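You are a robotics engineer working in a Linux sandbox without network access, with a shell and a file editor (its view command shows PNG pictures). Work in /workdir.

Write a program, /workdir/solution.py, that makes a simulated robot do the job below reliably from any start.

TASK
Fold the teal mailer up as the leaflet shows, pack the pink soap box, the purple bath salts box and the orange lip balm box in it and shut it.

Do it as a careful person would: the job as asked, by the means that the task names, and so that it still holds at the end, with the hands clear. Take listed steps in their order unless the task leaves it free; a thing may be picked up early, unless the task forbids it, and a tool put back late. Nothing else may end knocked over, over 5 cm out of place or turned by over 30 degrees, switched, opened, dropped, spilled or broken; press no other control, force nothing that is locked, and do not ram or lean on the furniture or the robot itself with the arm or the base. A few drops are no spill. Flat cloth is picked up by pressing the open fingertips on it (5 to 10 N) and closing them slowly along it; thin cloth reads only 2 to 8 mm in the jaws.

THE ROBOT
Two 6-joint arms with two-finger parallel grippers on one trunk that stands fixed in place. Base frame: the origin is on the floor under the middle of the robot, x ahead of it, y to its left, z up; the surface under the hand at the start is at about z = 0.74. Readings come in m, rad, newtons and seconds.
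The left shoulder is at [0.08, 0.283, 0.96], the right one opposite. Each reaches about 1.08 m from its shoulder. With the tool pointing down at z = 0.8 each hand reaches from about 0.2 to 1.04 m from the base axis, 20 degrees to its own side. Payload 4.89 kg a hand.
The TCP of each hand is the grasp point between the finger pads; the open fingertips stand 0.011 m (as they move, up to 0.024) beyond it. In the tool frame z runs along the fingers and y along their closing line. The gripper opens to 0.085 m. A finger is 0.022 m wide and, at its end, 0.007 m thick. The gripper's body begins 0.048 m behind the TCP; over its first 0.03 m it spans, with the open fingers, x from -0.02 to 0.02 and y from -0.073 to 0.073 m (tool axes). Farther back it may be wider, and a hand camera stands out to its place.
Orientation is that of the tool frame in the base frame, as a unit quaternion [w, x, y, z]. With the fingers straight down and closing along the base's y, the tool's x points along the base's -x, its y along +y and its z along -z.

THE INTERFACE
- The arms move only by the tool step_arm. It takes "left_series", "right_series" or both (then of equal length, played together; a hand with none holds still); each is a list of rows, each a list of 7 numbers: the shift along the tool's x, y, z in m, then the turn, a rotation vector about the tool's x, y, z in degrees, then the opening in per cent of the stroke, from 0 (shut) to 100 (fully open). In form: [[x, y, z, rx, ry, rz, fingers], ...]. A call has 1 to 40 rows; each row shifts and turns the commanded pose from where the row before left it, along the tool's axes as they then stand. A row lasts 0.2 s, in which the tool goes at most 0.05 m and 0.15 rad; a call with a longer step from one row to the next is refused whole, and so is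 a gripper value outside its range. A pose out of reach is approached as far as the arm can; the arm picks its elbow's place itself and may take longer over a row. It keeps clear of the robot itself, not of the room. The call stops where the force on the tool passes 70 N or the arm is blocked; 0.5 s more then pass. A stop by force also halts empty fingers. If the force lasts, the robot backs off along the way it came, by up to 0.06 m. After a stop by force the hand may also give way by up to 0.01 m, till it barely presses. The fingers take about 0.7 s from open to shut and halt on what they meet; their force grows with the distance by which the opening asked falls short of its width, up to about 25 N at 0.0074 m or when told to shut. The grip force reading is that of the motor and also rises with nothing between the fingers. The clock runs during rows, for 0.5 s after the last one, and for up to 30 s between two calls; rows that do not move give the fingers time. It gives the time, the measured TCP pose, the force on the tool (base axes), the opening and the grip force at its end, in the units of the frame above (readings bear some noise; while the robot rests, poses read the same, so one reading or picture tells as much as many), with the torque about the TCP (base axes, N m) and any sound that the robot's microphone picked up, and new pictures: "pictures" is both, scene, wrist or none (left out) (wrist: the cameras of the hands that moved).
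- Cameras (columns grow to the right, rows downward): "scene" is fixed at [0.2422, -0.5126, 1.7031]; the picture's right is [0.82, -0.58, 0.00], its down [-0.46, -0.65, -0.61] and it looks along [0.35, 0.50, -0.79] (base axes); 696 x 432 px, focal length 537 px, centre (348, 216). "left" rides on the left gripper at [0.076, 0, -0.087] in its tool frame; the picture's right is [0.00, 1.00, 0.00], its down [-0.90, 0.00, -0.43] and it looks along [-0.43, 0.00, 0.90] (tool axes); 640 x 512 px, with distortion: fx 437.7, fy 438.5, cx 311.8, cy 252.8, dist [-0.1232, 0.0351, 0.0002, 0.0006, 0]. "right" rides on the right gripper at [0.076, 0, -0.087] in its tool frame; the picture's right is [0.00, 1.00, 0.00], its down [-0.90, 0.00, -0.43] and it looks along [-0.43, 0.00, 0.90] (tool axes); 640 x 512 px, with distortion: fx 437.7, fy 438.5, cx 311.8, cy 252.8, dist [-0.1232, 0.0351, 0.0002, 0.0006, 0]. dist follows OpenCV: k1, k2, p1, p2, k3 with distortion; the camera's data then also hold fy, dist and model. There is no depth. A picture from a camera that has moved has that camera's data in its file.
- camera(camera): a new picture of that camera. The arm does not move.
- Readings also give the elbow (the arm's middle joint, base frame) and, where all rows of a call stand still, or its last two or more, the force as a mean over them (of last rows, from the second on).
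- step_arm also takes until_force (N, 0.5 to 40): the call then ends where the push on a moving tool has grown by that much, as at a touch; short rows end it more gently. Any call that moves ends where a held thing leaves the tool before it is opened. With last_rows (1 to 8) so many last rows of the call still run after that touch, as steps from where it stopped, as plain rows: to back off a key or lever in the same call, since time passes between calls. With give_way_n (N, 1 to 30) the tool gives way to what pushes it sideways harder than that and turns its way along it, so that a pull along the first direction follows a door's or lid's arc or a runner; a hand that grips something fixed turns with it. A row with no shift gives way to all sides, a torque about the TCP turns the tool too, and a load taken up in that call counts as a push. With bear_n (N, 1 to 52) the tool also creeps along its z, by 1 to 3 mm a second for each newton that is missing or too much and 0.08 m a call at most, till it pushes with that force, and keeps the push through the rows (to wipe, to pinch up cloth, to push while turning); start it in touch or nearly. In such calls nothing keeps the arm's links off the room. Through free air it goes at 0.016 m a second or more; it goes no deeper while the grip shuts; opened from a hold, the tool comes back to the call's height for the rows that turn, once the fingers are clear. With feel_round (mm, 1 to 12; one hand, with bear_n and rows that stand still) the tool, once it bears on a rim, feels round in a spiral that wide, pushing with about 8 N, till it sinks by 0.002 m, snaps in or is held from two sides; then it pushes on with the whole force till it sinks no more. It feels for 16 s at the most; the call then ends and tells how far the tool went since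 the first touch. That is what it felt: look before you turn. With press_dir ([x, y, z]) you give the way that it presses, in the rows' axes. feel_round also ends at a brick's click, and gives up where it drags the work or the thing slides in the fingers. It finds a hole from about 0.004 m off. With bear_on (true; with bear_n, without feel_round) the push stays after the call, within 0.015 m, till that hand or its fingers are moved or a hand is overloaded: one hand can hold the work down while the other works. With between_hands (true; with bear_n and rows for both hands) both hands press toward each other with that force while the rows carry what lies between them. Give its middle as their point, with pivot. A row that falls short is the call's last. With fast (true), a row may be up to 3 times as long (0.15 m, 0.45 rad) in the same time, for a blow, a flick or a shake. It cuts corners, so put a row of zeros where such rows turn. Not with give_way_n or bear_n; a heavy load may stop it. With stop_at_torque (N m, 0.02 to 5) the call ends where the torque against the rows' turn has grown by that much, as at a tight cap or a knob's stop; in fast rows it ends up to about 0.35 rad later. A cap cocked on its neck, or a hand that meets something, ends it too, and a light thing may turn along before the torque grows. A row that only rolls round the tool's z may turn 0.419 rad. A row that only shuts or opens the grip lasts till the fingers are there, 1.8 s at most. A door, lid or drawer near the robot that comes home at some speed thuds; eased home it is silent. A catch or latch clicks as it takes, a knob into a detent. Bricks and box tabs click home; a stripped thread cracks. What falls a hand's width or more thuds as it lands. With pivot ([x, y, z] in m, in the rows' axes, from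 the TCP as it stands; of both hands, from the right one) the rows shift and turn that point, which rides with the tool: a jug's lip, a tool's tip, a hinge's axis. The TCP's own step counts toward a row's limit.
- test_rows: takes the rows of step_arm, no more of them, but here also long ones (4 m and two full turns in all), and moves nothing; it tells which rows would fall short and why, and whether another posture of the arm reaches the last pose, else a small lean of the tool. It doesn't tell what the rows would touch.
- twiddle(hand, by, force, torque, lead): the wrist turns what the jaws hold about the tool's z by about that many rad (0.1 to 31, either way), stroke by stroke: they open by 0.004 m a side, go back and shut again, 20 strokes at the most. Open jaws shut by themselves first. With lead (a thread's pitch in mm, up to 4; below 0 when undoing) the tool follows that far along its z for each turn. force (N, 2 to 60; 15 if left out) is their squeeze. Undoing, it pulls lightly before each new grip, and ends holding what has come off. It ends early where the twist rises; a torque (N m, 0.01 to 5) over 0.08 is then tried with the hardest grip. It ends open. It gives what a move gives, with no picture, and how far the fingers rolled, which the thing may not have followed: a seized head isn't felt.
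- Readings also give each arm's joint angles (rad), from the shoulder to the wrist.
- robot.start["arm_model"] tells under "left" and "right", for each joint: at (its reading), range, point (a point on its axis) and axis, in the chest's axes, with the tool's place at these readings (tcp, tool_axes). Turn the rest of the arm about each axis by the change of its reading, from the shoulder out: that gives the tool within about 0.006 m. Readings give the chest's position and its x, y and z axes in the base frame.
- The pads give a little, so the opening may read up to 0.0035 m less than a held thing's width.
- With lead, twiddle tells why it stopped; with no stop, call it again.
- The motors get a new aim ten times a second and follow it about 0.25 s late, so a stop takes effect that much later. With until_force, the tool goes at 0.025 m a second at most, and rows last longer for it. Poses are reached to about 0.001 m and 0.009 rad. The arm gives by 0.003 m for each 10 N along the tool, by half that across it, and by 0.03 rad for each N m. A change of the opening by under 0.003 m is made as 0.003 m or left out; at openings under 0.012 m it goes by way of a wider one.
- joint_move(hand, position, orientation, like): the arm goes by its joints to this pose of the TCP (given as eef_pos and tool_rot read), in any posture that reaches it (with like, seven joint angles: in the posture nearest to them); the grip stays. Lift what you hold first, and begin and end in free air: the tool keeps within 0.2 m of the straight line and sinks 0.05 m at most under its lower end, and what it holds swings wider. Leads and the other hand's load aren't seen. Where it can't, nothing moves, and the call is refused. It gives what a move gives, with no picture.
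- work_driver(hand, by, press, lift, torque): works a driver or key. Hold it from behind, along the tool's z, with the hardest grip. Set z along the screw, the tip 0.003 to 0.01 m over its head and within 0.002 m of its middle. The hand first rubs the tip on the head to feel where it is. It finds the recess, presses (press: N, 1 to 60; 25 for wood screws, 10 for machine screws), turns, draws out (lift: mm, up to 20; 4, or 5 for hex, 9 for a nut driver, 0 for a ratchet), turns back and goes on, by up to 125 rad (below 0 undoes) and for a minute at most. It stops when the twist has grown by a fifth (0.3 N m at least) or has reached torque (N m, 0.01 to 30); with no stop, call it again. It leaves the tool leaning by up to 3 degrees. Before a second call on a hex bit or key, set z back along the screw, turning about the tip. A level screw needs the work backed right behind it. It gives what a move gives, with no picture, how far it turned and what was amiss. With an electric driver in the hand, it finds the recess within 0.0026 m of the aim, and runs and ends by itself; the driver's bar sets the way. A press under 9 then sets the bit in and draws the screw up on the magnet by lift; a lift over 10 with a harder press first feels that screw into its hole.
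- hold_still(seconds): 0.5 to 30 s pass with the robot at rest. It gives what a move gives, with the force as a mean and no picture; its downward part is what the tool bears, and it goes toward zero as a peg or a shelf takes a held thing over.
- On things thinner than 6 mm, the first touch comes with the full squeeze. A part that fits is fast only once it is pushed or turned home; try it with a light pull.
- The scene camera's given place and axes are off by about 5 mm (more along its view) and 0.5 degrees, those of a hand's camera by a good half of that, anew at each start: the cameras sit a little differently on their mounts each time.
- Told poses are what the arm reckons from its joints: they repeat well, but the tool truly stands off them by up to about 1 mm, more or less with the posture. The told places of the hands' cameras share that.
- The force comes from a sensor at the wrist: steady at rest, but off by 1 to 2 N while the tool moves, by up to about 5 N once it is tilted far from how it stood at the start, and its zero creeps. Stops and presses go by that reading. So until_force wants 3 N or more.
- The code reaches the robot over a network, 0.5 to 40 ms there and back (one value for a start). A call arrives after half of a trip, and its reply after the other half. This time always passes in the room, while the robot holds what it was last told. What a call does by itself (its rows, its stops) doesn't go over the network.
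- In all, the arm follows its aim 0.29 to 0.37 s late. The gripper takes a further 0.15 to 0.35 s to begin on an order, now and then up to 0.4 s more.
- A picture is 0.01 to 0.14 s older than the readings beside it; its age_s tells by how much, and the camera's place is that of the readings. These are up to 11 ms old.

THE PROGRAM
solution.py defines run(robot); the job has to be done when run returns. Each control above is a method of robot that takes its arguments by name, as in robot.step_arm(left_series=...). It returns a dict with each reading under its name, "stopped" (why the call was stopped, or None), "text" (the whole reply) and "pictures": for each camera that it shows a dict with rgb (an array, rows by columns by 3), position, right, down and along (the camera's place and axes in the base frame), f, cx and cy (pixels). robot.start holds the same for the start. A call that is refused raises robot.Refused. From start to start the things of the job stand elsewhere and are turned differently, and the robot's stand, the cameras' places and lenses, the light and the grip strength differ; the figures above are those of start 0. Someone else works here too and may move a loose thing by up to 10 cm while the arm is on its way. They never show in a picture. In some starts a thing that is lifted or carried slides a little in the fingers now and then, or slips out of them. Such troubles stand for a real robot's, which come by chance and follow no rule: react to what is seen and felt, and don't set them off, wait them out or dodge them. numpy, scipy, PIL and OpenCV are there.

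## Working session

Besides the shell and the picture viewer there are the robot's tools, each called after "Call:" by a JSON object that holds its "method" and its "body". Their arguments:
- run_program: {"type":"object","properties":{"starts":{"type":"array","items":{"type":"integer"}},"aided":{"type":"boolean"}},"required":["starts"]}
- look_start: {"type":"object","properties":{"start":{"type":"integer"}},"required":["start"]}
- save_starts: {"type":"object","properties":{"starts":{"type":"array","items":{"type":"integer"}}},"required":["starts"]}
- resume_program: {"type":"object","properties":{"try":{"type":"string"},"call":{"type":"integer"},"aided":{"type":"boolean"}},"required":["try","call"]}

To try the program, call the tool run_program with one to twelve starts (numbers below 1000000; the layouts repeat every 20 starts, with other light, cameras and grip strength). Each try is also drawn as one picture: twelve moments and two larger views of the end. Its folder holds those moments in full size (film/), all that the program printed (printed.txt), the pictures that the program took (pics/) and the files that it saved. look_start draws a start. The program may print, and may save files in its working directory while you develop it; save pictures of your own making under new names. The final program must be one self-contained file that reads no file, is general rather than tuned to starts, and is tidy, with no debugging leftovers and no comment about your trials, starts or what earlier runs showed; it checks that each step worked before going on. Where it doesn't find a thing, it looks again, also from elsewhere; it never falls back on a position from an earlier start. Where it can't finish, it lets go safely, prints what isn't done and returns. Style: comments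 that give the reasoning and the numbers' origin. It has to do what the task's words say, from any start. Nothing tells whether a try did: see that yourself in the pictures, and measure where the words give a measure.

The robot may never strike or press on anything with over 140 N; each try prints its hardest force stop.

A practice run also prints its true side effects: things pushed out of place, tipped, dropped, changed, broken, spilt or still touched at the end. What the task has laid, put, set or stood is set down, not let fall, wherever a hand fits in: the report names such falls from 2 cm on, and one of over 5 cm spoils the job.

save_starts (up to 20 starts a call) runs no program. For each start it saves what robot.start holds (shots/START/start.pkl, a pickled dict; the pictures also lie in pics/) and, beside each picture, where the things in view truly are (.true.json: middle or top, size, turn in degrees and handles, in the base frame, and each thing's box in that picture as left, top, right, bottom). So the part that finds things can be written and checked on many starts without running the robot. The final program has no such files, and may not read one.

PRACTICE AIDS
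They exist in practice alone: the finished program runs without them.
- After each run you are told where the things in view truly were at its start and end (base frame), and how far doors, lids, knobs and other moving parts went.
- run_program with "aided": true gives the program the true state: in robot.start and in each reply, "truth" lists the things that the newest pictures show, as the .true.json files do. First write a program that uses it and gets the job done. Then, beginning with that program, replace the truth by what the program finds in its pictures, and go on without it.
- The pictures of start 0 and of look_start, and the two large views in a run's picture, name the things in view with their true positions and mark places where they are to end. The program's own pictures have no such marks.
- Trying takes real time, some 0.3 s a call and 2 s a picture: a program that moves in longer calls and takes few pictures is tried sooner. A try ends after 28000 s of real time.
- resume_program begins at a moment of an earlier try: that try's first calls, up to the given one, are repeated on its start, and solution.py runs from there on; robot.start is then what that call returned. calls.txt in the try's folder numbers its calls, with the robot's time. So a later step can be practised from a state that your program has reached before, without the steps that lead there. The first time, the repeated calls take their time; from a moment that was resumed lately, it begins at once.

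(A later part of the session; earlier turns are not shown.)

```bash
cd /workdir && sed -n 266,430p src/6_job.py
```

```text
        """Come down with the panel's edge between the fingers, and close in on it."""
        outside, here = swing.outside(keys, angle), self.hands.tip(hand)
        above = max(swing.edge(angle, 0)[2] + 25, outside.tip[2] + 25)
        self.hands.move(hand, [Pose(here + max(above - here[2], 0) * Z), outside._replace(tip=outside.tip * (1, 1, 0) + above * Z),
                               outside, swing.under_edge(keys, angle)])

    def bend(self, hand, swing, keys, start, end, rest):
        """Turn a panel from start to end by its edge, and follow it back till it has come to rest."""
        hands = self.hands
        self.get_under(hand, swing, keys, start)
        hands.move(hand, swing.arc(keys, start, end, 3))
        hands.wait(3)
        outside = swing.outside(keys, rest)
        hands.move(hand, swing.arc(keys, end, rest, 6) + [outside, Pose(outside.tip + 55 * Z)])

    def fold_front(self):
        hands, angle = self.hands, self.state['front wall']
        self.expected = {'front wall': 78}
        # The holder leans back out of the wall's way; far out on the table only the left arm can.
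        hand, holder = (LEFT, RIGHT) if self.state['x'] < 560 else (RIGHT, LEFT)
        side, holding = SIDE[hand], tool(90, 0, 25)
        swing = Swing(np.array([22 * side, -56.5, 0]), -V, 65, -90 + 90 * side)
        hands.move_both({hand: [Pose(np.array([120 * side, -110, 290]), tool(swing.camera), 0),
                                Pose(np.array([22 * side, -135, 110]))],
                         holder: [Pose(np.array([-90 * side, 20, 290]), tool(90), STROKE),
                                  Pose(np.array([0, 25, 80]), holding)]})
        hands.hold(holder, np.array([0, 20, CARD]), holding, STROKE, brace=-3)
        if angle < 9:
            self.scoop(hand, swing, [(38, 12)])
        # Beyond 142 degrees the ears' feet would meet the side panels.
        keys = [(8, 30, 5, 30), (20, 30, 13, 30), (55, 30, 16, 30), (90, 30, 16, 28), (142, 42, 16, 24)]
        self.bend(hand, swing, keys, max(8, angle - 4), 142, 66)

    def back_lever(self, state, wing):
        """The back wall is turned with the lid as a lever: by the flap's edge, or by the left wing's
        edge right beside the flap, which strains the lid's crease less. Gives the swing and its angle."""
        bends = np.cumsum([state['back wall'], state['lid'], state['flap']])
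        edge = np.dot((65, 99.5, 0) if wing else (65, Lid.LENGTH, Lid.FLAP), np.c_[cos(bends), sin(bends)])
        return Swing(np.array([-103 * wing, 56.5, 0]), V, np.hypot(*edge) - 1, -180), bearing(edge)

    def fold_back(self):
        """In two goes: the hand that holds the floor has to make way before the wall comes over it."""
        hands, state = self.hands, self.state
        keys = [(4, 22, 12, 60), (15, 22, 20, 60), (36, 20, 20, 50), (90, 10, 18, 50), (150, 0, 18, 50)]
        lever, angle = self.back_lever(state, wing=True)
        hands.move_both({LEFT: [Pose(np.array([-190, 60, 290]), tool(-180), 0), Pose(np.array([-190, 260, 240]))],
                         RIGHT: [Pose(np.array([90, -20, 290]), tool(-90), 70)]})
        if state['back wall'] > 30:
            self.expected = {'back wall': 79}
            hands.move(RIGHT, [Pose(np.array([180, 0, 150]), tool(0, 20), STROKE)])
            hands.hold(RIGHT, np.array([180, 0, CARD]), tool(0, 20), STROKE)
            return self.bend(LEFT, lever, keys, angle - 4, 151, 68)
        self.expected = {'back wall': 43, 'lid': 3, 'flap': 14}
        if self.back_lever(state, wing=False)[1] < 2.5:
            hands.move(RIGHT, [Pose(np.array([0, 160, 100]), tool(-90, 0, -20), STROKE)])
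            hands.hold(RIGHT, np.array([0, 160, CARD]), tool(-90, 0, -20), STROKE, brace=3)
            hands.move(LEFT, [Pose(np.array([-100, 310, 120])), Pose(np.array([0, 300, 60]))])
            self.scoop(LEFT, Swing(231 * V, V, Lid.FLAP, -180), [(42, 12)])
            hands.move(RIGHT, hands.rising(RIGHT, 60))
            state = {**state, 'flap': 15}
        hands.move(RIGHT, [Pose(np.array([0, -18, 75]), tool(-90, 0, -12), 70)])
        hands.hold(RIGHT, np.array([0, -5, CARD]), tool(-90, 0, -12), 70)
        if angle < 12:              # three creases spring back by 14 degrees each before one keeps anything
            flap, start = self.back_lever(state, wing=False)
            self.bend(LEFT, flap, keys, max(start - 3, 3.8), 48 + angle, 12)
        self.bend(LEFT, lever, keys, max(angle - 4, 6), 86, 32)

    def hold_floor(self, holder, start):
        """One hand holds the floor from its own side, while the other one waits at start. Once a side is
        locked, the front and back walls stand upright, and only the shut fingers fit between them."""
        side, (place, width) = SIDE[holder], (30, 0) if holder in self.locked else (38, 24)
        axes = tool(-90 + 90 * side, 18 * side, -3)
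        self.hands.move_both({holder: [Pose(np.array([90 * side, -45, 290]), axes, width), Pose(np.array([70 * side, -30, 180])),
                                       Pose(np.array([(place + 14) * side, -16, 70]))],
                              OTHER[holder]: [Pose(np.array([-200 * side, -45, 290]), start.axes, 0), start]})
        self.hands.hold(holder, np.array([place * side, 0, CARD]), axes, width)
        self.look_again(OTHER[holder])

    def open_ears(self, hand):
        return [] if hand in self.locked else [end for end in ('back', 'front') if self.state[f'{hand} {end} ear'] < 66]

    def fold_ears(self, hand):
        hands, side, ends = self.hands, SIDE[hand], self.open_ears(hand)
        self.expected = {f'{hand} {end} ear': 80 for end in ends}
        self.hold_floor(OTHER[hand], Pose(np.array([190 * side, -30, 150]), tool(-90 + 90 * side)))
        for name in ends:
            end, wall = (1 if name == 'back' else -1), np.clip(self.state[name + ' wall'], 76, 90)
            way = [ear_pose(side, end, wall, angle) for angle in np.linspace(-15 if end > 0 else -28, 146, 13)]
            tip, axes, _ = way[0]
            if end > 0:
                hands.move(hand, [Pose(np.array([175 * side, 20, 70]), axes, 0)])
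                hands.move(hand, [Pose(np.array([170 * side, tip[1], 45]))] + way, step=15)
            else:
                hands.move(hand, [Pose(np.array([135 * side, -60, 100]), axes, 0)])
                hands.move(hand, [Pose(tip + 50 * Z)] + way, step=15)
            hands.wait(3)
            back_off = [ear_pose(side, end, wall, angle) for angle in (110, 70)]
            hands.move(hand, back_off + [Pose(back_off[-1].tip + (45 * side, -10 * end, 60))])

    def fold_side(self, hand):
        """Raise the outer wall, roll the inner wall over the ears and press its tabs into the floor."""
        hands, side, holder = self.hands, SIDE[hand], OTHER[hand]
        outer, top, inner = (self.state[f'{hand} {name}'] for name in ('outer wall', 'wall top', 'inner wall'))
        self.expected = {**{f'{hand} {name}': 90 for name in ('outer wall', 'wall top', 'inner wall', 'back ear', 'front ear')},
                         'front wall': 89, 'back wall': 88}
        self.hold_floor(holder, Pose(np.array([220 * side, 0, 170]), tool(-90)))
        if top + inner < CURL:
            rolled = top + inner
            if outer + rolled < 26:
                # More than 8 N on the flat panels would buckle them upward at a crease.
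                hands.move(hand, [Pose(np.array([235 * side, 0, 80]))])
                if outer + rolled < 9:
                    self.scoop(hand, Swing(161.7 * side * U, side * U, 67, -90), [(15, 8), (35, 12), (54, 12), (78, 6)], 20)
                    outer, rolled = 0, 35
            way = [raise_pose(side, outer, angle) for angle in np.linspace(max(rolled, 35 - outer), CURL, 9)]
            way += [raise_pose(side, angle, CURL) for angle in steps(outer, 91, 3.5)]
            outside = way[0]._replace(tip=way[0].tip + 26 * side * U)
            hands.move(hand, [outside._replace(tip=outside.tip + 35 * Z), outside])
            hands.move(hand, way, step=8)
            rolled = CURL
        else:
            # The wall has sprung back half rolled. Set it upright, with the inner wall between the fingers.
            swing, keys, rolled = Swing(93.3 * side * U, side * U, 66, -90), [(0, 40, 12, STROKE)], 95
            self.get_under(hand, swing, keys, outer - 6)
            hands.move(hand, swing.arc(keys, outer - 6, 90, 4) + [roll_pose(side, rolled)], step=8)
        hands.clicked = False
        for _ in range(3):
            hands.move(hand, [roll_pose(side, angle) for angle in steps(rolled, 133, 5)])
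            if holder not in self.locked:
                self.hold_ears(holder)
            self.press_home(hand)
            if hands.clicked:
                break
            rolled = 160
        hands.move(hand, [side_pose(side, (88, 30), 0, 30), side_pose(side, (88, 90), 0, 30)], step=20)
        self.look()
        if hands.clicked and self.state[hand + ' outer wall'] > 78:
            held = {f'{hand} {name}': 90 for name in SIDE_PANELS}
            self.locked.add(hand)
            self.state.update(held)
            self.free -= set(held)

    def hold_ears(self, hand):
        """The front and back walls lean out, which lifts their ears into the way of the wall top. Two
        fingers on the other two ears draw both walls in until the ears stand on the floor, at 92 degrees.
        Then they give back 4, since beyond 91 the walls themselves are in the wall top's way."""
        hands, side = self.hands, SIDE[hand]
        walls = np.clip([self.state['front wall'], self.state['back wall']], 60, 84)
        first = chamfer_pose(side, *walls)
        hands.move(hand, hands.rising(hand, 60) + [Pose(np.array([70 * side, -10, 130]), first.axes, first.width)]
                   + [Pose(first.tip + z * Z) for z in (35, 9, 5)])
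        hands.press(hand, 14, rows=6)
        sunk = (hands.tip(hand) - first.tip) * Z
        poses = [chamfer_pose(side, *walls + share * (97 - walls)) for share in steps(0, 1, 4 / (194 - walls.sum()))]
        poses += [chamfer_pose(side, angle, angle) for angle in (95, 93, 93)]
        for pose in poses:          # one call each, since the fingers follow their orders late
            hands.move(hand, [pose._replace(tip=pose.tip + sunk)])

    def press_home(self, hand):
        """Finish the roll and pinch the two walls together, which puts the tabs over their slots. The
        palm then presses the wall top down; against the friction that takes up to 50 N."""
        hands, side, holder = self.hands, SIDE[hand], OTHER[hand]
        hands.move(hand, [roll_pose(side, angle) for angle in steps(133, 172, 3)]
                   + [side_pose(side, (88, 24), 0, 13, PALM_LEAN), side_pose(side, (90, 24), 0, 5, PALM_LEAN), Pose()])
        hands.move(holder, hands.rising(holder, 100) + [Pose(np.array([-150 * side, -40, 180]))])
```

```bash
cd /workdir && cat src/4_hands.py src/5_ways.py
```

```text
# ------------------------------------------------------------------ moving the hands

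# A waypoint: the point between the fingertips' ends, the tool's axes, the opening. None: as before.
Pose = namedtuple('Pose', 'tip axes width', defaults=(None, None, None))
STROKE = 85.0


def tip_length(width):
    """From the TCP to the fingertips' ends. The fingers swing on 57.3 mm links, which gives the
    told 11 mm when open and 24 mm when shut."""
    return np.sqrt(57.3 ** 2 - (width / 2 - 5.4) ** 2) - 32.7


def swing_between(a, b):
    """The shortest rotation vector (degrees) that takes direction a to direction b."""
    across = np.cross(a, b)
    return unit(across) * np.degrees(np.arctan2(np.linalg.norm(across), a @ b))


def tool(camera, lean_u=0, lean_v=0):
    """Axes of a tool that points down, its camera toward the bearing `camera`, its upper end leaning
    toward +u and +v. The fingers close across the camera's bearing."""
    down = -unit(np.array([np.tan(np.radians(lean_u)), np.tan(np.radians(lean_v)), 1]))
    return turn(swing_between(-Z, down), 1) @ turn(Z, camera) @ np.diag([1.0, -1.0, -1.0])


def leaning(camera, lean):
    """The same, leaning by `lean` toward the side of its camera."""
    return turn(np.cross(Z, turn(Z, camera) @ U), lean) @ tool(camera)


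def looking_at(target, eye):
    """The shut hand with its camera at eye. The part of the picture that the fingers leave free has
    its middle 17 degrees off the tool's axis; the target is put there."""
    back = np.subtract(eye, target)
    axes = leaning(bearing(back), 90 - bearing((np.hypot(*back[:2]), back[2])) - 17)
    return Pose(eye + axes @ (-76, 0, 87 + tip_length(0)), axes, 0)


class Hands:
    """Turns waypoints into the rows of step_arm, and keeps track of what the arms were told."""

    def __init__(self, robot):
        self.robot, self.reading = robot, robot.start
        self.clicked = False
        self.width = {hand: min(self.opening(hand), STROKE) for hand in SIDE}
        self.aim = {hand: self.measured(hand) for hand in SIDE}
        self.work_in()

    def work_in(self, x=0, y=0, yaw=0):
        """Choose the frame of waypoints and readings; the room's if none is given."""
        self.origin, self.frame = np.array([x, y, 0.0]), turn(Z, yaw)

    def in_room(self, pose):
        return Pose(self.origin + self.frame @ pose.tip, self.frame @ pose.axes, pose.width)

    def measured(self, hand):
        return (np.asarray(self.reading[hand + '_eef_pos']) * 1000 - TABLE * Z,
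                Rotation.from_quat(np.roll(self.reading[hand + '_tool_rot'], -1)).as_matrix())

    def opening(self, hand):
        return self.reading[hand + '_width'] * 1000

    def force(self, hand):
        return self.reading[hand + '_force'] @ self.frame

    def tip(self, hand, felt=False):
        """Where the fingertips were told to be, or (felt) where they are."""
        tcp, axes = self.measured(hand) if felt else self.aim[hand]
        return (tcp + axes[:, 2] * tip_length(self.width[hand]) - self.origin) @ self.frame

    def rows(self, hand, start, goal, count):
        """Rows from one pose (in the room) to the next, and the pose after each."""
        swing, roll = self.split_turn(hand, start.axes, goal.axes)
        rows, poses = [], [start]
        for share in np.arange(1, count + 1) / count:
            old = poses[-1]
            new = Pose(start.tip + share * (goal.tip - start.tip),
                       turn(swing, share) @ start.axes @ turn(Z, roll * share),
                       start.width + share * (goal.width - start.width))
            shift = (self.tcp(new) - self.tcp(old)) @ old.axes / 1000
            spin = Rotation.from_matrix(old.axes.T @ new.axes).as_rotvec(degrees=True)
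            rows.append([*shift.tolist(), *spin.tolist(), float(np.clip(100 * new.width / STROKE, 0, 100))])
            poses.append(new)
        return rows, poses[1:]

    @staticmethod
    def tcp(pose):
        return pose.tip - pose.axes[:, 2] * tip_length(pose.width)

    @staticmethod
    def split_turn(hand, start, goal):
        """A turn as a swing of the tool's axis and a roll about it. The last joint ends where the
        camera points ahead and a little inward, so the roll goes the way that does not pass there."""
        swing = swing_between(start[:, 2], goal[:, 2])
        roll = bearing((turn(swing, 1) @ start).T @ goal[:, 0])
        middle = 180 + 30 * SIDE[hand]
        before, after = (nearest(bearing(turn(swing_between(axes[:, 2], -Z), 1) @ axes[:, 0]), middle, 360)
                         for axes in (start, goal))
        return swing, nearest(roll, before - after, 360)

    def move(self, hand, way, **options):
        return self.move_both({hand: way}, **options)

    def move_both(self, ways, step=40, bear=None, stay=False, touch=None, carrying=False):
        """Go through the waypoints, at most `step` a row. bear: (force, direction) to press with
        meanwhile, and to stay with afterwards. touch: force at which to stop; tells whether it did."""
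        now = {hand: Pose(self.origin + self.frame @ self.tip(hand), self.aim[hand][1], self.width[hand])
               for hand in ways}
        rows, poses, legs = {hand: [] for hand in ways}, {hand: [] for hand in ways}, []
        for leg in range(max(map(len, ways.values()))):
            goals, count = {}, 1
            for hand, way in ways.items():
                old, (tip, axes, width) = now[hand], way[min(leg, len(way) - 1)]
                new = goals[hand] = Pose(old.tip if tip is None else self.origin + self.frame @ tip,
                                         old.axes if axes is None else self.frame @ axes,
                                         old.width if width is None else width)
                swing, roll = self.split_turn(hand, old.axes, new.axes)
                angle, length = np.hypot(np.linalg.norm(swing), roll), np.linalg.norm(new.tip - old.tip)
                travel = length + 0.45 * angle + abs(tip_length(new.width) - tip_length(old.width))
                # A row may move the TCP by 50 mm and turn it by 8.6 degrees. Sinking by 18 mm a row,
                # the arm stops softly enough on anything that should not be there.
                sinking = old.tip[2] - new.tip[2] if new.tip[2] < 200 else 0
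                count = max(count, int(np.ceil(max(length / step, angle / 8, travel / 48, sinking / 18) - 1e-6)))
            for hand in ways:
                more_rows, more_poses = self.rows(hand, now[hand], goals[hand], count)
                rows[hand] += more_rows
                poses[hand] += more_poses
            now, legs = goals, legs + [leg] * count

        options = {'until_force': touch} if touch else {}
        if bear:
            axes = self.aim[next(iter(ways))][1]
            options = {'bear_n': bear[0], 'press_dir': (self.frame @ bear[1] @ axes).tolist(), 'bear_on': stay}
        for first in range(0, len(legs), 40):
            self.call(self.robot.step_arm, **{hand + '_series': rows[hand][first:first + 40] for hand in ways},
                      **options)
            stopped = self.reading['stopped'] or ''
            fell_short = 'as far as' in self.reading['text']
            row = re.search(r'row (\d+)', stopped)
            last = min(first + (int(row[1]) if row else 40), len(legs)) - 1
            for hand in ways:
                pose = poses[hand][last]
                self.aim[hand], self.width[hand] = (self.tcp(pose), pose.axes), pose.width
            for hand in SIDE if stopped else ways:
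                self.correct_aim(hand, always=bool(bear or stopped or fell_short))
            if 'left the tool' in stopped and not carrying:     # card that came off the fingers
                rest = {hand: way[min(legs[last], len(way) - 1):] for hand, way in ways.items()}
                rest = {hand: [Pose(way[0].tip, *self.kept(ways[hand], legs[last]))] + way[1:]
                        for hand, way in rest.items()}
                return self.move_both(rest, step, bear, stay, touch)
            if touch and stopped and 'left the tool' not in stopped:
                return True
            if stopped or fell_short:
                raise Blocked(stopped or 'out of reach')
        return False

    @staticmethod
    def kept(way, leg):
        """The axes and the opening that hold at a waypoint."""
        return [next((pose[k] for pose in way[leg::-1] if pose[k] is not None), None) for k in (1, 2)]

    def correct_aim(self, hand, always):
        """Pressing and stops shift the arm's aim. It lies beyond the measured pose by the arm's give:
        0.18 mm a newton across the tool and twice that along it."""
        tcp, axes = self.measured(hand)
        force = np.asarray(self.reading[hand + '_force'])
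        aim, (told, told_axes) = tcp - 0.18 * (force + axes[:, 2] * (axes[:, 2] @ force)), self.aim[hand]
        free = np.linalg.norm(force) < 3
        askew = np.degrees(Rotation.from_matrix(told_axes.T @ axes).magnitude()) > (1 if free else 4)
        self.aim[hand] = (aim if always or (free and np.linalg.norm(aim - told) > 1.5) else told,
                          axes if askew else told_axes)

    def call(self, control, **arguments):
        self.reading = control(**arguments)
        self.clicked |= 'click' in self.reading['text']

    def grip(self, hand, width):
        self.call(self.robot.step_arm, **{hand + '_series': [[0] * 6 + [100 * min(width, STROKE) / STROKE]]})
        self.width[hand] = min(width, STROKE)

    def press(self, hand, force, rows=4, direction=-Z, stay=True):
        self.move(hand, [Pose()] * rows, bear=(force, direction), stay=stay)

    def wait(self, seconds):
        self.call(self.robot.hold_still, seconds=seconds)

    def hold(self, hand, place, axes, width, force=35, brace=0):
        """Press the fingertips on the card at place, and keep them there. The arm's give also pushes
        them sideways, which would make the card creep: that push is taken out, or set to brace (N, along v)."""
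        tip = place + (width / 2 * abs(axes[2, 1]) + 11 * abs(axes[2, 0])) * Z    # the lowest corner touches
        self.move(hand, [Pose(tip + 32 * Z - 8 * V * (width == 0), axes, width)])
        if self.move(hand, [Pose(tip + 4 * Z)], step=5, touch=15):
            raise Blocked('the holding hand met something above its place')
        self.press(hand, force)
        for _ in range(2):
            aside = self.force(hand) * (1, 1, 0) + brace * V
            if np.linalg.norm(aside) < 2.5:
                break
            self.move(hand, [Pose(self.tip(hand) + aside / 4), Pose(), Pose()], bear=(force, -Z), stay=True)

    def rising(self, hand, height):
        """Waypoints that first take all load off the fingertips and then go straight up."""
        tip = self.tip(hand, felt=True)
        return [Pose(tip + Z), Pose(tip + 5 * Z), Pose(tip + max(height - tip[2], 5) * Z)]

    def picture(self, hand):
        return View(hand, self.robot.camera(camera=hand)['pictures'][hand])


# ------------------------------------------------------------------ the fingers' ways round the card
# A crease resists with about 1 N m for each metre of its length, and when let go it keeps only
# about 0.56 of the greatest angle it was bent to. So every panel is bent far beyond its place.

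class Swing:
    """A panel that turns up about a level hinge, and the poses of a finger at its free edge."""

    def __init__(self, hinge, outward, radius, camera):
        self.hinge, self.outward, self.radius, self.camera = hinge + CARD / 2 * Z, outward, radius, camera

    def toward(self, angle):
        return self.outward * cos(angle) + Z * sin(angle)

    def edge(self, angle, inward):
        return self.hinge + self.radius * self.toward(angle) + inward * self.toward(angle + 90)

    def against_edge(self, angle):
        """Shut fingertips (5 mm to a side) with their outer face on the edge's upper corner."""
        return self.edge(angle, CARD / 2) - CARD * Z + 5 * self.outward

    def under_edge(self, keys, angle):
        """The edge lies on the inner face of one open finger. keys: rows of (angle, the tool's tilt,
        how far the finger reaches past the edge, the opening)."""
        angles, *columns = zip(*keys)
        tilt, depth, width = (np.interp(angle, angles, column) for column in columns)
        end = self.edge(angle, -CARD / 2) - depth * self.toward(max(angle, 90 - tilt))
        return Pose(end + width / 2 * self.toward(180 - tilt), tool(self.camera, *tilt * self.outward[:2]), width)

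    def arc(self, keys, start, end, size):
        return [self.under_edge(keys, angle) for angle in steps(start, end, size)]

    def outside(self, keys, angle):
        """The same pose, drawn back till the fingertip passes the edge on its way down or up."""
        tip, axes, width = self.under_edge(keys, angle)
        overlap = (self.edge(angle, -CARD / 2) - tip) @ self.outward + width / 2 * axes[2, 2]
        return Pose(tip + (max(overlap, 0) + 7) * self.outward, axes, width)


def ear_pose(side, end, wall, angle):
    """Shut fingers that push an ear to an angle. end is 1 at the back wall and -1 at the front wall."""
    up, inward = end * cos(wall) * V + sin(wall) * Z, cos(wall) * Z - end * sin(wall) * V
    radius, stand_off = np.interp(angle, (0, 60), (42, 37)), np.interp(angle, (0, 60), (13, 10))
    tip = (np.array([90 * side, 56.5 * end, CARD / 2]) + 30 * up
           + radius * (side * cos(angle) * U + sin(angle) * inward)
           + stand_off * (side * sin(angle) * U - cos(angle) * inward))
    if end > 0:     # the lid's wing stands right above a back ear: lean out and forward to pass it
        camera, out, back = (np.interp(angle, (-15, 30, 60, 100, 142), column) for column in
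                             ((90, 75, 60, 40, 30), (44, 44, 40, 32, 20), (0, -9, -20, -28, -28)))
    else:
        camera, out, back = 90, np.interp(angle, (0, 60), (8, 15)), 0
    return Pose(tip, tool(-90 + side * camera, side * out, back), 0)


def flat_dir(angle):
    return np.array([cos(angle), sin(angle)])


SIDE_HINGE = np.array([93.3, CARD / 2])    # (distance from the middle, height) of an outer wall's hinge
PALM_LEAN = 32                     # the fingers are longer than a wall is high: leaning so, the palm reaches its top


def side_pose(side, place, tilt, width, lean=0):
    """A hand astride a side wall. It tilts outward, and leans along the wall toward the robot."""
    return Pose(np.array([side * place[0], lean / 3, place[1]]), turn(U, lean) @ tool(-90, side * tilt), width)


CURL = 70                          # an inner wall bent this far does not slip under a fingertip that lifts the outer wall by it


def raise_pose(side, outer, roll):
    """The back of the inner finger pushes the inner wall about 40 mm from its crease. Meanwhile the hand opens."""
    slope = outer + roll
    push = flat_dir(slope + 90)
    face = (SIDE_HINGE + 65 * flat_dir(outer) + 6.9 * flat_dir(outer + roll / 2) - CARD / 2 * push
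            + np.interp(slope, (35, 60, 112, 160), (44, 30, 30, 37)) * flat_dir(slope))
    # The finger is 5 mm thick at its end, and 13 mm from 6 mm up.
    thickness = max((across * flat_dir(155) + up * flat_dir(65)) @ push for across, up in ((0, 0), (5, 0), (13, 6), (13, 30)))
    width = np.interp(outer, (15, 85), (0, 56))
    return side_pose(side, face - thickness * push + width / 2 * flat_dir(-25), 25, width)


def roll_pose(side, roll):
    """The inner finger rolls the inner wall over by an angle, while the outer one backs the outer wall."""
    hinge = SIDE_HINGE + 65 * flat_dir(91) + 6.9 * flat_dir(91 + min(roll, 90))
    contact = hinge + np.interp(roll, (60, 172), (42, 44)) * flat_dir(91 + roll) + CARD / 2 * flat_dir(1 + roll)
    tilt = np.interp(roll, (60, 100, 150), (25, 22, 0))
    # Until the panel lies square to the finger, the finger's outer corner touches it, 5 mm further in.
    inner = contact + np.interp(roll, (70, 110), (5, 0)) * flat_dir(-tilt)
    width = (96.5 - inner[0]) / cos(tilt) + np.interp(roll, (60, 90), (8, 0))
    return side_pose(side, inner + width / 2 * flat_dir(-tilt), tilt, width, np.interp(roll, (133, 160), (0, PALM_LEAN)))


def chamfer_pose(side, front, back):
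    """A fingertip on the middle of each ear's slanted corner, with the walls at these angles. It lies
    38 mm out on the ear and 55.5 mm up the wall; the tips touch 5 mm outside the opening.
    The hand leans 3 degrees away from the wing above."""
    ends = np.array([(97.5 * side, end * (56.5 + 55.5 * cos(wall) - 38 * sin(wall)), CARD / 2 + 55.5 * sin(wall) + 38 * cos(wall))
                     for end, wall in ((-1, front), (1, back))])
    across = ends[1] - ends[0]
    return Pose(ends.mean(0), tool(-90 + 90 * side, 0, -bearing(across[1:]) - 3), np.linalg.norm(across) - 10)


def lid_dir(angle):
    """Straight up at 0, toward the front wall at 90."""
    return cos(angle) * Z - sin(angle) * V


class Lid:
    """Poses at the lid, its wings and its flap. Lid angles here count from the vertical."""
    LENGTH, FLAP = 109.5, 59.0

    def __init__(self, state):
        back = state['back wall']
        self.hinge = (56.5 + 65 * cos(back)) * V + (CARD / 2 + 65 * sin(back)) * Z
        self.angle = back - 90 + state['lid']

    def wing_pose(self, side, angle):
        """Shut fingers low on a wing's outer face, where the push bends the lid's hinge least."""
        inward = lid_dir(self.angle + 90)
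        tip = (self.hinge + 82 * side * U + 50 * lid_dir(self.angle)
               + 41 * (side * cos(angle) * U + sin(angle) * inward)
               + 10.5 * (side * sin(angle) * U - cos(angle) * inward))
        lean = np.degrees(np.arctan(np.tan(np.radians(25)) * np.array([side * sin(angle), cos(angle)])))
        return Pose(tip, tool(-90 + side * (180 - max(angle, 15)), *lean), 0)

    def flap_pose(self, angle):
        """Shut fingertips on the flap's edge. Pushing along the lid bends the flap and not the lid."""
        radius = np.interp(angle, (60, 100), (self.FLAP, 52))
        tip = (self.hinge - 20 * U + self.LENGTH * lid_dir(self.angle) + radius * lid_dir(self.angle + angle)
               + CARD / 2 * abs(sin(self.angle + angle)) * Z)
        return Pose(tip, tool(-90, 0, -np.interp(angle, (50, 110), (0, 25))), 0)

    def corner_pose(self, lid, flap, lag=0, radius=36, slack=0):
        """One finger behind the lid and one on the flap, so that the opening sets the flap's angle.
        The tool leans with the lid, less lag."""
        on_flap = radius * lid_dir(lid + flap) + CARD / 2 * lid_dir(lid + flap - 90)
        width = (on_flap @ lid_dir(lid + 90) + CARD / 2) / cos(lag)
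        tip = self.hinge - 10 * U + self.LENGTH * lid_dir(lid) + on_flap - (width - slack) / 2 * lid_dir(lid - lag + 90)
        return Pose(tip, tool(-180, 0, lag - lid), width + slack)

    def press_pose(self, lid, lean, width, radius=82):
        """The rear finger on the lid, the other one clear before the front wall."""
        tip = (self.hinge - 10 * U + radius * lid_dir(lid) + CARD / 2 * lid_dir(lid - 90)
               + width / 2 * lid_dir(lean + 90))
        return Pose(tip, tool(-180, 0, -lean), width)
```

```bash
cd /workdir && head -90 runs/062_start4/moves.txt | cut -c1-220
```

```text
[296] 724s pictures: L(457.2 147.1 315.9) F(-1.1 -0.5 -0.3) R(457.0 2.1 315.6) F(0.8 -0.3 -0.2) |  F=90 lid=6 flap=13 LBe=73 LFe=80 Ro=90 Rt=94 Ri=86 RFe=90 
  look 1 (resume 296) 2.9s (509.1 74.3 274.4) err(-1.9 -0.7 0.4)
table front 350 wall 630 places [[495.0, 110.0, -90.0], [495.0, 110.0, -90.0], [495.0, 80.0, -90.0]]
== lock the right wall [298] 724s
[299] 732s hold_floor: L(-51.6 -14.6 71.0) F(0.7 -1.2 0.0) w24.0 R(219.8 1.1 170.5) F(1.0 0.7 0.1) | M(-1 2 -0) B=88 
[300] 733s hold: L(-38.3 -0.2 39.1) F(0.6 -0.0 0.4) w24.0 | M(-2 5 -3) 
[301] 735s hold: L(-38.2 0.7 12.8) F(1.4 0.3 5.2) w24.0 | M(-2 4 -2) F=86 
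[302] 736s hold: L(-38.2 1.0 5.7) F(-1.4 -1.3 30.8) w25.2 | M(-3 3 -2) F=85 lid=5 
  again 2 moved(1.4 2.7 -2.0) err(-1.5 -0.1 0.2)
[304] 739s get_under: L(-35.6 -2.0 5.5) F(-1.2 -1.9 33.8) w25.2 R(59.4 0.1 72.8) F(-0.5 0.6 -1.9) | M(-0 2 -0) RBe=90 
[305] 741s fold_side: L(-35.5 -2.1 5.4) F(-1.3 -2.0 33.8) w25.6 R(73.6 0.8 61.5) F(-0.1 0.5 -1.0) w56.9 | M(-0 2 -0) Rt=92 
[306] 743s fold_side: L(-35.6 -2.3 5.5) F(2.2 -1.9 34.4) w25.6 R(71.3 -0.1 40.8) F(0.2 0.6 -0.7) w50.4 | M(-0 2 -0) 
[307] 744s fold_side: L(-35.6 -2.3 5.5) F(2.1 -1.5 34.4) w25.6 R(75.2 -0.0 35.4) F(0.3 0.9 -0.6) w44.4 | M(-0 2 -0) 
[308] 745s hold_ears: L(-37.5 -4.9 19.5) F(1.4 -0.3 -0.5) w24.0 | M(-2 -0 1) F=87 stopped in row 3 (left hand): the held thing left the tool; the commanded p
[309] 748s hold_ears: L(-97.2 -0.1 63.9) F(1.2 -0.5 0.0) w39.6 | M(-7 9 -4) 
[310] 750s hold_ears: L(-96.7 -1.9 59.6) F(-0.4 -5.8 13.3) w42.8 | M(-7 9 -4) F=91 Ri=87 
[311] 752s hold_ears: L(-97.6 -0.5 57.1) F(2.1 -3.2 7.1) w38.9 | M(-7 17 -4) 
[312] 754s hold_ears: L(-97.8 -0.5 55.3) F(1.6 -2.3 5.0) w34.8 | M(-7 21 -5) 
[313] 756s hold_ears: L(-97.7 0.9 54.7) F(0.8 0.5 4.7) w30.4 | M(-6 23 -5) LFe=78 
[314] 758s hold_ears: L(-97.6 1.0 54.6) F(0.2 0.1 8.8) w26.8 | M(-6 22 -5) 
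[315] 759s hold_ears: L(-97.4 1.3 54.3) F(1.1 -0.2 11.4) w23.2 | M(-6 21 -5) 
[316] 761s hold_ears: L(-97.5 2.7 54.0) F(0.5 1.9 12.6) w20.4 | M(-6 21 -5) 
[317] 763s hold_ears: L(-97.2 3.2 54.0) F(0.2 3.1 17.5) w16.1 | M(-6 20 -5) 
[318] 764s hold_ears: L(-97.6 1.5 51.2) F(0.1 1.6 7.4) w19.9 | M(-6 16 -4) 
[319] 766s hold_ears: L(-98.1 0.6 50.6) F(0.7 1.8 3.5) w24.4 | M(-8 10 -3) 
[320] 767s hold_ears: L(-98.1 0.6 50.8) F(0.6 1.8 3.4) w24.4 | M(-8 10 -3) 
[321] 771s press_home: R(89.7 9.7 25.7) F(-0.6 -0.1 0.0) w9.6 | M(-1 5 1) LBe=71 LFe=74 Ri=89 
[322] 773s press_home: L(-150.0 -40.0 180.0) F(0.8 0.6 -1.0) w20.8 | M(-1 5 1) lid=6 
[323] 775s press_home: R(89.6 10.9 23.7) F(0.0 0.3 0.0) w12.7 | M(-1 5 1) Rt=90 
[324] 776s press_home: R(89.6 10.9 23.6) F(-0.4 0.4 -0.1) w9.6 | M(-1 5 1) 
[325] 778s press_home: R(89.1 11.6 13.5) F(1.9 -2.9 28.6) w9.6 | M(-1 5 1) 
[326] 780s press_home: R(88.9 11.3 12.2) F(5.1 -3.8 50.6) w9.6 | M(-1 5 1) Rt=94 Ri=86 
[327] 782s press_home: R(88.9 10.9 11.5) F(4.0 -5.8 51.6) w9.6 | M(-1 5 1) 
[328] 784s press_home: R(88.9 10.8 11.6) F(3.5 -5.0 50.6) w9.6 | M(-1 5 1) 
[329] 786s press_home: R(87.9 9.8 10.3) F(1.7 -4.1 49.4) w23.6 | M(-1 5 1) 
[330] 787s press_home: R(89.4 -1.3 15.0) F(0.6 0.4 0.1) w23.6 | M(-1 -0 -0) 
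[331] 789s fold_side: R(75.5 1.1 31.9) F(0.4 1.3 -0.6) w41.5 | M(-1 -0 -0) 
[332] 790s fold_side: R(75.5 0.7 33.9) F(0.3 -0.0 -0.6) w44.9 | M(1 2 2) 
[333] 793s hold_ears: L(-98.2 0.6 64.5) F(1.3 0.1 0.4) w38.9 | M(2 11 -3) LFe=72 
[334] 795s hold_ears: L(-98.1 -0.4 62.3) F(-0.0 -3.3 13.7) w40.4 | M(2 11 -3) 
[335] 796s hold_ears: L(-97.6 -0.2 62.9) F(-0.4 -2.9 15.3) w36.7 | M(2 11 -3) 
[336] 798s hold_ears: L(-97.5 -1.5 62.6) F(-0.5 -5.8 19.3) w33.6 | M(2 11 -3) LFe=74 
[337] 799s hold_ears: L(-96.8 -1.1 62.5) F(-0.4 -6.9 21.9) w29.5 | M(3 14 -3) 
[338] 800s hold_ears: L(-96.8 -1.7 62.3) F(-0.3 -7.0 23.6) w26.4 | M(3 15 -3) 
[339] 802s hold_ears: L(-97.0 -1.8 62.0) F(0.3 -7.8 26.0) w22.3 | M(3 16 -3) tilt1 LFe=76 
[340] 803s hold_ears: L(-96.8 -2.8 61.9) F(0.6 -10.9 31.9) w19.9 | M(3 17 -3) 
[341] 805s hold_ears: L(-96.8 -1.4 61.8) F(0.2 -10.6 34.1) w16.3 | M(3 19 -3) 
[342] 806s hold_ears: L(-96.8 -1.4 61.8) F(0.5 -9.9 31.3) w16.1 | M(3 20 -3) 
[343] 807s hold_ears: L(-97.0 -1.0 61.4) F(1.1 -7.3 25.2) w23.6 | M(3 20 -3) tilt1 
[344] 808s hold_ears: L(-97.0 -1.0 61.6) F(1.1 -7.2 25.3) w23.6 | M(3 20 -3) tilt1 
[345] 812s press_home: R(90.1 9.9 25.3) F(-0.6 0.0 0.4) w9.6 | M(-0 23 -1) LFe=83 
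[346] 815s press_home: L(-149.7 -41.1 179.2) F(0.5 0.2 -0.4) w21.6 | M(-0 20 -0) 
[347] 816s press_home: R(90.3 12.1 23.6) F(-0.1 -0.1 -0.4) w12.7 | M(-0 21 -0) Rt=92 
[348] 818s press_home: R(90.3 12.1 23.5) F(0.5 0.2 -0.6) w9.6 | M(-0 21 0) Ri=89 
[349] 820s press_home: R(90.1 12.5 21.9) F(6.2 -3.1 34.2) w9.6 | M(-0 21 0) 
[350] 822s press_home: R(89.9 12.5 21.5) F(6.4 -4.0 50.3) w9.6 | M(-0 21 0) 
[351] 824s press_home: R(89.9 12.5 21.5) F(7.1 -3.8 50.4) w9.6 | M(-0 21 0) 
[352] 826s press_home: R(89.5 12.1 20.9) F(6.3 -3.0 49.1) w10.0 | M(-0 21 0) 
[353] 828s press_home: R(90.9 11.5 20.2) F(17.3 -2.7 52.5) w21.1 | M(-2 20 1) 
[354] 829s press_home: R(92.4 -0.3 23.6) F(0.6 0.3 0.0) w24.0 | M(-1 14 -3) 
[355] 831s fold_side: R(76.0 2.1 31.8) F(1.0 0.7 -0.5) w42.0 | M(-1 14 -3) 
[356] 832s fold_side: R(75.1 0.0 35.3) F(0.7 0.8 -0.8) w42.0 | M(-1 14 -3) 
[357] 835s hold_ears: L(-97.4 -0.4 64.0) F(0.4 -0.3 -0.2) w38.9 | M(-1 14 -3) 
[358] 837s hold_ears: L(-97.5 -0.8 62.8) F(0.4 -3.1 13.5) w40.4 | M(-1 14 -3) 
[359] 838s hold_ears: L(-97.4 -1.3 63.3) F(-0.6 -4.1 17.7) w36.7 | M(-1 14 -3) 
[360] 839s hold_ears: L(-97.0 -2.6 63.2) F(-1.1 -6.3 19.4) w34.0 | M(-1 14 -3) 
[361] 840s hold_ears: L(-97.0 -1.9 62.8) F(-0.9 -6.6 22.7) w29.5 | M(1 16 -3) 
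[362] 842s hold_ears: L(-97.3 -2.9 62.7) F(1.3 -9.7 24.5) w27.1 | M(1 16 -3) 
[363] 844s hold_ears: L(-97.4 -1.9 62.5) F(0.0 -8.8 27.8) w22.3 | M(1 19 -3) 
[364] 845s hold_ears: L(-96.8 -3.2 62.3) F(-2.2 -11.8 32.4) w19.9 | M(1 19 -3) 
[365] 847s hold_ears: L(-96.7 -2.2 62.2) F(-0.1 -9.9 34.3) w16.1 | M(1 21 -3) 
[366] 848s hold_ears: L(-96.9 -1.2 62.2) F(0.5 -5.6 31.0) w18.7 | M(1 21 -3) 
[367] 850s hold_ears: L(-96.8 -2.1 61.1) F(1.3 -8.3 26.2) w24.8 | M(1 21 -3) 
[368] 851s hold_ears: L(-96.8 -2.2 61.3) F(1.3 -8.4 26.1) w24.8 | M(1 21 -3) 
[369] 855s press_home: L(-97.0 -2.3 60.9) F(0.2 -8.4 23.3) w24.8 R(89.6 10.2 26.7) F(-0.7 1.6 -0.1) w10.8 | M(-0 24 -3) 
[370] 857s press_home: L(-150.1 -41.6 179.8) F(1.1 -0.1 -0.2) w21.6 | M(-1 19 -0) 
[371] 858s press_home: R(89.4 11.4 24.8) F(0.1 -0.1 0.0) w12.7 | M(-1 19 -0) Rt=90 
[372] 859s press_home: R(89.4 11.4 24.7) F(0.7 -0.3 0.0) w9.6 | M(-1 18 -0) Ri=91 
[373] 861s press_home: R(88.9 11.1 21.9) F(2.8 -3.2 35.9) w9.6 | M(-1 18 -0) 
[374] 863s press_home: R(88.9 10.7 21.2) F(3.9 -3.5 49.9) w9.6 | M(-1 19 -0) 
[375] 866s press_home: R(89.0 10.8 21.0) F(4.3 -3.2 50.1) w10.0 | M(-1 19 -0) 
[376] 868s press_home: R(89.0 10.7 21.0) F(4.3 -3.6 52.1) w10.0 | M(-1 19 -0) 
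[377] 869s press_home: R(91.0 10.1 19.9) F(16.2 -3.2 52.6) w21.6 | M(-1 19 0) 
[378] 870s press_home: R(92.7 -1.4 23.6) F(0.3 0.4 -0.3) w24.0 | M(-1 13 -2) 
[379] 872s fold_side: R(88.0 0.2 90.5) F(0.5 0.1 -0.4) w30.0 | M(4 19 1) 
[380] 874s withdraw: L(-149.3 -41.2 265.0) F(0.6 -0.1 -0.3) w21.6 R(87.8 -1.7 266.1) F(0.6 0.7 -0.5) w30.0 | M(5 19 1) 
[381] 876s pictures: L(458.7 148.1 315.1) F(-0.6 -0.7 -0.4) R(458.1 4.7 314.9) F(0.7 -0.4 -0.1) |  
  look 3 (resume 381) 8.2s (528.2 72.9 274.1) err(-1.8 -0.1 0.1)
== bring the mailer into reach [383] 876s
  drag (528.2 72.9 274.1) -> (495.0 80.0 -90.0)
```

```bash
cd /workdir && cat dev/hook.py dev/mk; cat src/1_head.py | sed -n 1,71p
```

```text
# ================= development hook (not part of the final program) =================
import pickle, base64, time, traceback, os
np.set_printoptions(precision=1, suppress=True, linewidth=200)
_LOG, _CALLS = open('log.txt', 'w'), open('moves.txt', 'w')
def log(*a):
    print(*a, file=_LOG, flush=True); print(*a, file=_CALLS, flush=True)
_print = print
SHORT = {n: {'front wall': 'F', 'back wall': 'B', 'lid': 'lid', 'flap': 'flap'}.get(n) or n[0].upper() + {'outer wall': 'o', 'wall top': 't', 'inner wall': 'i', 'back ear': 'Be', 'front ear': 'Fe', 'wing': 'w'}[n.split(' ', 1)[1]] for n in HINGES}
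TNAME = {n: 'teal mailer ' + n.replace('flap', 'tuck flap').replace(' wing', ' lid wing') for n in HINGES}
class D: truth = {}; fresh = set(); n = 0; last_move = 0; shown = {}; looks = 0; stage = 0; job = None; mock = False; t = 0
def note(r):
    for t in r.get('truth', []):
        D.truth[t['name']] = t; D.fresh.add(t['name'])
def true_state():
    m = D.truth.get('teal mailer')
    if not m: return None
    yaw = m['yaw']; t = D.truth.get('teal mailer back wall')
    if t and 'axis' in t and 'teal mailer back wall' in D.fresh:
        a = nearest(bearing(t['axis']), yaw, 180)
        if abs(a - yaw) < 1.5: yaw = (a + yaw) / 2
    return {'x': m['centre'][0] * 1000, 'y': m['centre'][1] * 1000, 'yaw': yaw, **{n: D.truth[TNAME[n]]['now'] for n in HINGES if TNAME[n] in D.truth}}
class Spy:
    def __init__(s, robot): s.r = robot; s.start = robot.start; s.Refused = robot.Refused; note(robot.start)
    def __getattr__(s, name):
        def f(**kw):
            r = getattr(s.r, name)(**kw); D.n += 1; note(r)
            if name != 'camera': D.last_move = D.n; D.t = r['time_s']
            return r
        return f
def fmt(v): return '(' + ' '.join(f'{x:.1f}' for x in v) + ')'
_call = Hands.call
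def call(self, control, **kw):
    _call(self, control, **kw); r = self.reading
    import sys
    f = sys._getframe(1)
    while f.f_code.co_name in ('move', 'move_both', 'press', 'grip', 'wait'): f = f.f_back
    T = true_state(); ch = ''
    if T:
        p = (np.array([T['x'], T['y'], 0]) - self.origin) @ self.frame
        if self.origin.any(): ch = f"M({p[0]:.0f} {p[1]:.0f} {nearest(T['yaw'] - bearing(self.frame[:, 0]), 0, 360):.0f})" + (f" tilt{D.truth['teal mailer']['tilt']}" if D.truth['teal mailer'].get('tilt') else '')
        for n in HINGES:
            if n in T and abs(T[n] - D.shown.get(n, 0)) > 1.5: D.shown[n] = T[n]; ch += f' {SHORT[n]}={T[n]:.0f}'
    hs = ' '.join(f"{h[0].upper()}{fmt(self.tip(h, True))} F{fmt(self.force(h))}" + (f" w{self.opening(h):.1f}" if .5 < self.opening(h) < 84 else '') for h in SIDE if h + '_series' in kw or np.linalg.norm(self.force(h)) > 6)
    odd = [l[:150] for l in r['text'].split('\n') if 'heard' in l or 'as far as' in l] + ([r['stopped'][:75]] if r['stopped'] else [])
    line = f"[{D.n}] {r['time_s']:.0f}s {f.f_code.co_name}: {hs} | {ch} " + ' '.join(odd)
    _print(line, file=_CALLS, flush=True)
    if odd and 'left the tool' not in odd[-1] and 'grown' not in odd[-1]: _print('   ', line[:260], file=_LOG, flush=True)
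Hands.call = call
def packed_views(views): return [(v.hand, {**v.raw, 'rgb': cv2.imencode('.png', v.raw['rgb'])[1]}) for v in views]
_vinit = View.__init__
def vinit(self, hand, picture):
    self.raw = picture; self.hand = hand
    if not D.mock: _vinit(self, hand, picture)
View.__init__ = vinit
def save(kind, **kw):
    D.looks += 1
    if not D.mock: pickle.dump({**kw, 'truth': dict(D.truth), 'fresh': set(D.fresh), 'T': true_state()}, open(f'{D.looks:03d}_{kind}.pkl', 'wb'))
_pictures = Job.pictures
def pictures(self, aims):
    D.fresh = set(); return _pictures(self, aims)
Job.pictures = pictures
_find = Job.find_mailer
def find_mailer(self, views, span, spin):
    prior, expected, t0 = dict(self.state), dict(self.expected), time.process_time()
    if D.mock:
        self.state = {**self.state, **(expected if self.table else {k: v for k, v in true_state().items() if k in ('x', 'y', 'yaw')})}; self.expected = {}; return True
    ok = _find(self, views, span, spin); T = true_state(); S = self.state
    save('mailer', views=packed_views(views), prior=prior, expected=expected, got=dict(S), free=set(self.free), span=span, spin=spin)
    txt = f"  look {D.looks} (resume {D.last_move}) {'' if ok else 'LOST '}{time.process_time() - t0:.1f}s {fmt(pose_of(S))}"
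    if T:
        T['yaw'] = nearest(T['yaw'], S['yaw'], 360); txt += f" err{fmt(pose_of(S) - pose_of(T))}"
        if not OVERRIDE:
            S, T, prior = ({**A, **{h + ' inner wall': A[h + ' inner wall'] + A.get(h + ' wall top', 0) for h in SIDE if h + ' inner wall' in A}} for A in (S, T, prior))
        if D.truth['teal mailer'].get('tilt'): txt += f" TILT{D.truth['teal mailer']['tilt']}"
        txt += ''.join(f" {SHORT[n]}={T[n]:.0f}" + (f"({S[n] - T[n]:+.0f})" + '?' * (TNAME[n] not in D.fresh) if abs(S[n] - T[n]) > 2.5 and not OVERRIDE else '') for n in HINGES if n in T and (TNAME[n] in D.fresh or not OVERRIDE) and not (n.endswith('ear') and n not in self.free) and 'top' not in n and (abs(T[n] - prior[n]) > 2.5 or (abs(S[n] - T[n]) > 2.5 and not OVERRIDE)))
        if OVERRIDE:
            self.state = {**S, **expected, **{k: v for k, v in T.items() if k not in TNAME or TNAME[k] in D.fresh}}; self.expected = {}; ok = True
    else: txt += ''.join(f" {SHORT[n]}={S[n]:.0f}" for n in HINGES if abs(S[n] - prior[n]) > 2.5)
    log(txt)
    if self.table: pickle.dump((D.stage, D.n, D.last_move, {k: v for k, v in vars(self).items() if k not in ('hands', 'views', 'table', 'last_look')}, {**vars(self.table), 'room': np.int8(np.clip(self.table.room, -60, 127))}), open(f'{D.looks:03d}_job.pkl', 'wb'))
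    return ok
Job.find_mailer = find_mailer
_again = Job.look_again
def look_again(self, hand):
    if D.mock: return
    D.fresh = set(); a = pose_of(self.state); prior = dict(self.state); got = []; _p = self.hands.picture
    self.hands.picture = lambda h: got.append(_p(h)) or got[-1]
    try: _again(self, hand)
    finally:
        del self.hands.picture
        T = true_state(); b = pose_of(self.state); save('again', views=packed_views(got), prior=prior, got=dict(self.state))
        if T: T['yaw'] = nearest(T['yaw'], b[2], 360)
        log(f'  again {D.looks} moved{fmt(b - a)}' + (f' err{fmt(b - pose_of(T))}' if T else ''))
Job.look_again = look_again
_find_item = find_item
def find_item(item, views, state, around, span):
    name = next(n for n in ITEMS if ITEMS[n] is item); t = D.truth.get(name)
    true = t and np.array([t['centre'][0] * 1000, t['centre'][1] * 1000, t['yaw']])
    if D.mock:
        if span == 90: return np.array([*around, 0]) if D.carried == name else None
        return D.job.loose.get(name, true)
    got = _find_item(item, views, state, around, span)
    save('item', views=packed_views(views), name=name, state=dict(state), around=around, span=span, got=got)
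    if got is None: txt = 'none'
    else:
        txt = fmt(got)
        if t: true[2] = nearest(true[2], got[2], 180); txt += ' err' + fmt(got - true)
    if span != 90 or got is not None or D.carried == name: log(f'  item {D.looks} {name.split()[0]} span {span}: {txt}')
    if OVERRIDE and t and name in D.fresh: return true if np.abs(true[:2] - around).max() < span else None
    return got
D.carried = None
_pick = Job.pick
def pick(self, name, hand, axes, span):
    log(f'  pick {name.split()[0]} {hand} span {span} cam {bearing(axes[:, 0]):.0f} lean {np.degrees(np.arcsin(axes[2, 0])):.0f} at {fmt(self.loose[name])}')
    h = _pick(self, name, hand, axes, span); D.carried = name
    if not D.mock: log(f"    held w{self.hands.opening(hand):.1f} f{self.hands.reading[hand + '_grasp_force']}")
    return h
Job.pick = pick
_stages = Job.stages
def stages(self):
    log(f'table front {self.table.front:.0f} wall {self.table.wall:.0f} places', self.work_places().tolist())
    def spy(i, step):
        def attempt():
            D.stage = i; D.carried = None; log(f'== {step.name} [{D.n}] {D.t:.0f}s'); SPY.r.tag = step.name
            if STOP_AT and STOP_AT in step.name: raise SystemExit
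            step.attempt()
        return step._replace(attempt=attempt)
    return [[spy(i, s) for s in stage] for i, stage in enumerate(_stages(self))][D.stage:]
Job.stages = stages
_cal = Job.calibrate
def calibrate(self):
    if D.mock:
        global fit_edges, on_teal
        fit_edges, on_teal = (lambda s, *a: s), (lambda *a: 1)
    _cal(self); log('  mounts', fmt([self.state[k] for k in MOUNT_SPREAD]), self.calibrated)
Job.calibrate = calibrate
SPLIT = {}
_move = Hands.move
def move(self, hand, way, **o):
    import sys
    n = SPLIT.get(sys._getframe(1).f_code.co_name)
    if not n or o.get('bear') or o.get('touch'): return _move(self, hand, way, **o)
    for i in range(0, len(way), n): _move(self, hand, way[i:i + n], **o)
Hands.move = move
_drag = Job.drag
def drag(self, place): log('  drag', fmt(pose_of(self.state)), '->', fmt(place)); _drag(self, place)
Job.drag = drag
_survey = Job.survey
def survey(self):
    D.job = self
    if not RESUME: return _survey(self)
    import zlib
    D.stage, _, D.n, job, table = pickle.loads(zlib.decompress(base64.b64decode(RESUME)))
    vars(self).update(job); self.table = Table.__new__(Table); vars(self.table).update(table); self.table.room = np.float32(self.table.room); self.look()
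Job.survey = survey
_run = run
def run(robot):
    global SPY, Table, print
    D.mock = type(robot).__name__ == 'Mock'
    if D.mock: Table = robot.mock_table(Table)
    def print(*a, **k):
        if k: return _print(*a, **k)
        _print('  !!', *a, file=_LOG, flush=True); _print('  !!', *a, file=_CALLS, flush=True)
    SPY = Spy(robot)
    try: _run(SPY)
    except SystemExit: pass
    except Exception: log(traceback.format_exc())
    log(f'end [{D.n}] {D.t:.0f}s')
#!/usr/bin/env python3
"""mk [final] | [override] [stop=TEXT] [resume=RUN:LOOK] [extra=FILE]"""
import sys,glob,base64,zlib,pickle
A=dict((a.split('=',1)+[True])[:2] for a in sys.argv[1:])
s='\n\n'.join(open(f).read().rstrip('\n')+'\n' for f in sorted(glob.glob('/workdir/src/*.py')))
if 'final' not in A:
    R=''
    if 'resume' in A:
        run,k=A['resume'].split(':'); d=glob.glob(f'/workdir/runs/{run}*')[0]; b=open(f'{d}/{int(k):03d}_job.pkl','rb').read(); R=base64.b64encode(zlib.compress(b)).decode(); print('resume',d.split('/')[-1],'call',pickle.loads(b)[2])
    s+=f"\nOVERRIDE={'override' in A}\nSTOP_AT={A.get('stop','')!r}\nRESUME={R!r}\n"+open('/workdir/dev/hook.py').read()
    if 'extra' in A: s+=open(A['extra']).read()
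open('/workdir/solution.py','w').write(s)
"""Fold the teal mailer, pack the three small boxes in it and shut it.

The mailer is modelled as a tree of flat panels on hinges. After every step both hand cameras
look at it, the model is fitted to the pictures, and the step is repeated unless its hinge
stands as it should. One hand always holds the light mailer while the other one folds.

Lengths are in mm and angles in degrees. The room frame is the base frame with z = 0 on the
table. The mailer's frame has its origin under the middle of the floor panel, u to the mailer's
right and v toward the lid.
"""
import re
from collections import Counter, namedtuple
from itertools import product

import cv2
import numpy as np
from scipy.spatial import cKDTree
from scipy.spatial.distance import cdist
from scipy.spatial.transform import Rotation

TABLE = 740.0                      # height of the table top in the base frame
LEFT, RIGHT = 'left', 'right'
SIDE = {LEFT: -1, RIGHT: 1}        # sign of u on a hand's own side of the mailer
OTHER = {LEFT: RIGHT, RIGHT: LEFT}
U, V, Z = np.eye(3)


class Blocked(Exception):
    """A move ended early: something was in the way, or the pose was out of reach."""


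class GiveUp(Exception):
    """A step did not work in several attempts."""


# ------------------------------------------------------------------ small geometry

def sin(a):
    return np.sin(np.radians(a))


def cos(a):
    return np.cos(np.radians(a))


def bearing(d):
    return np.degrees(np.arctan2(d[1], d[0]))


def nearest(a, b, period):
    """The angle a, shifted by whole periods to lie closest to b."""
    return b + (a - b + period / 2) % period - period / 2


def unit(v):
    return v / np.maximum(np.linalg.norm(v, axis=-1, keepdims=True), 1e-9)


def turn(axis, angle):
    return cv2.Rodrigues(np.radians(angle) * np.asarray(axis, float))[0]


def steps(a, b, size):
    """Values from a (left out) to b, no further apart than size."""
    return np.linspace(a, b, int(np.ceil(abs(b - a) / size)) + 1)[1:]


def grid(*axes):
    return np.stack(np.meshgrid(*axes, indexing='ij'), -1).reshape(-1, len(axes))
```

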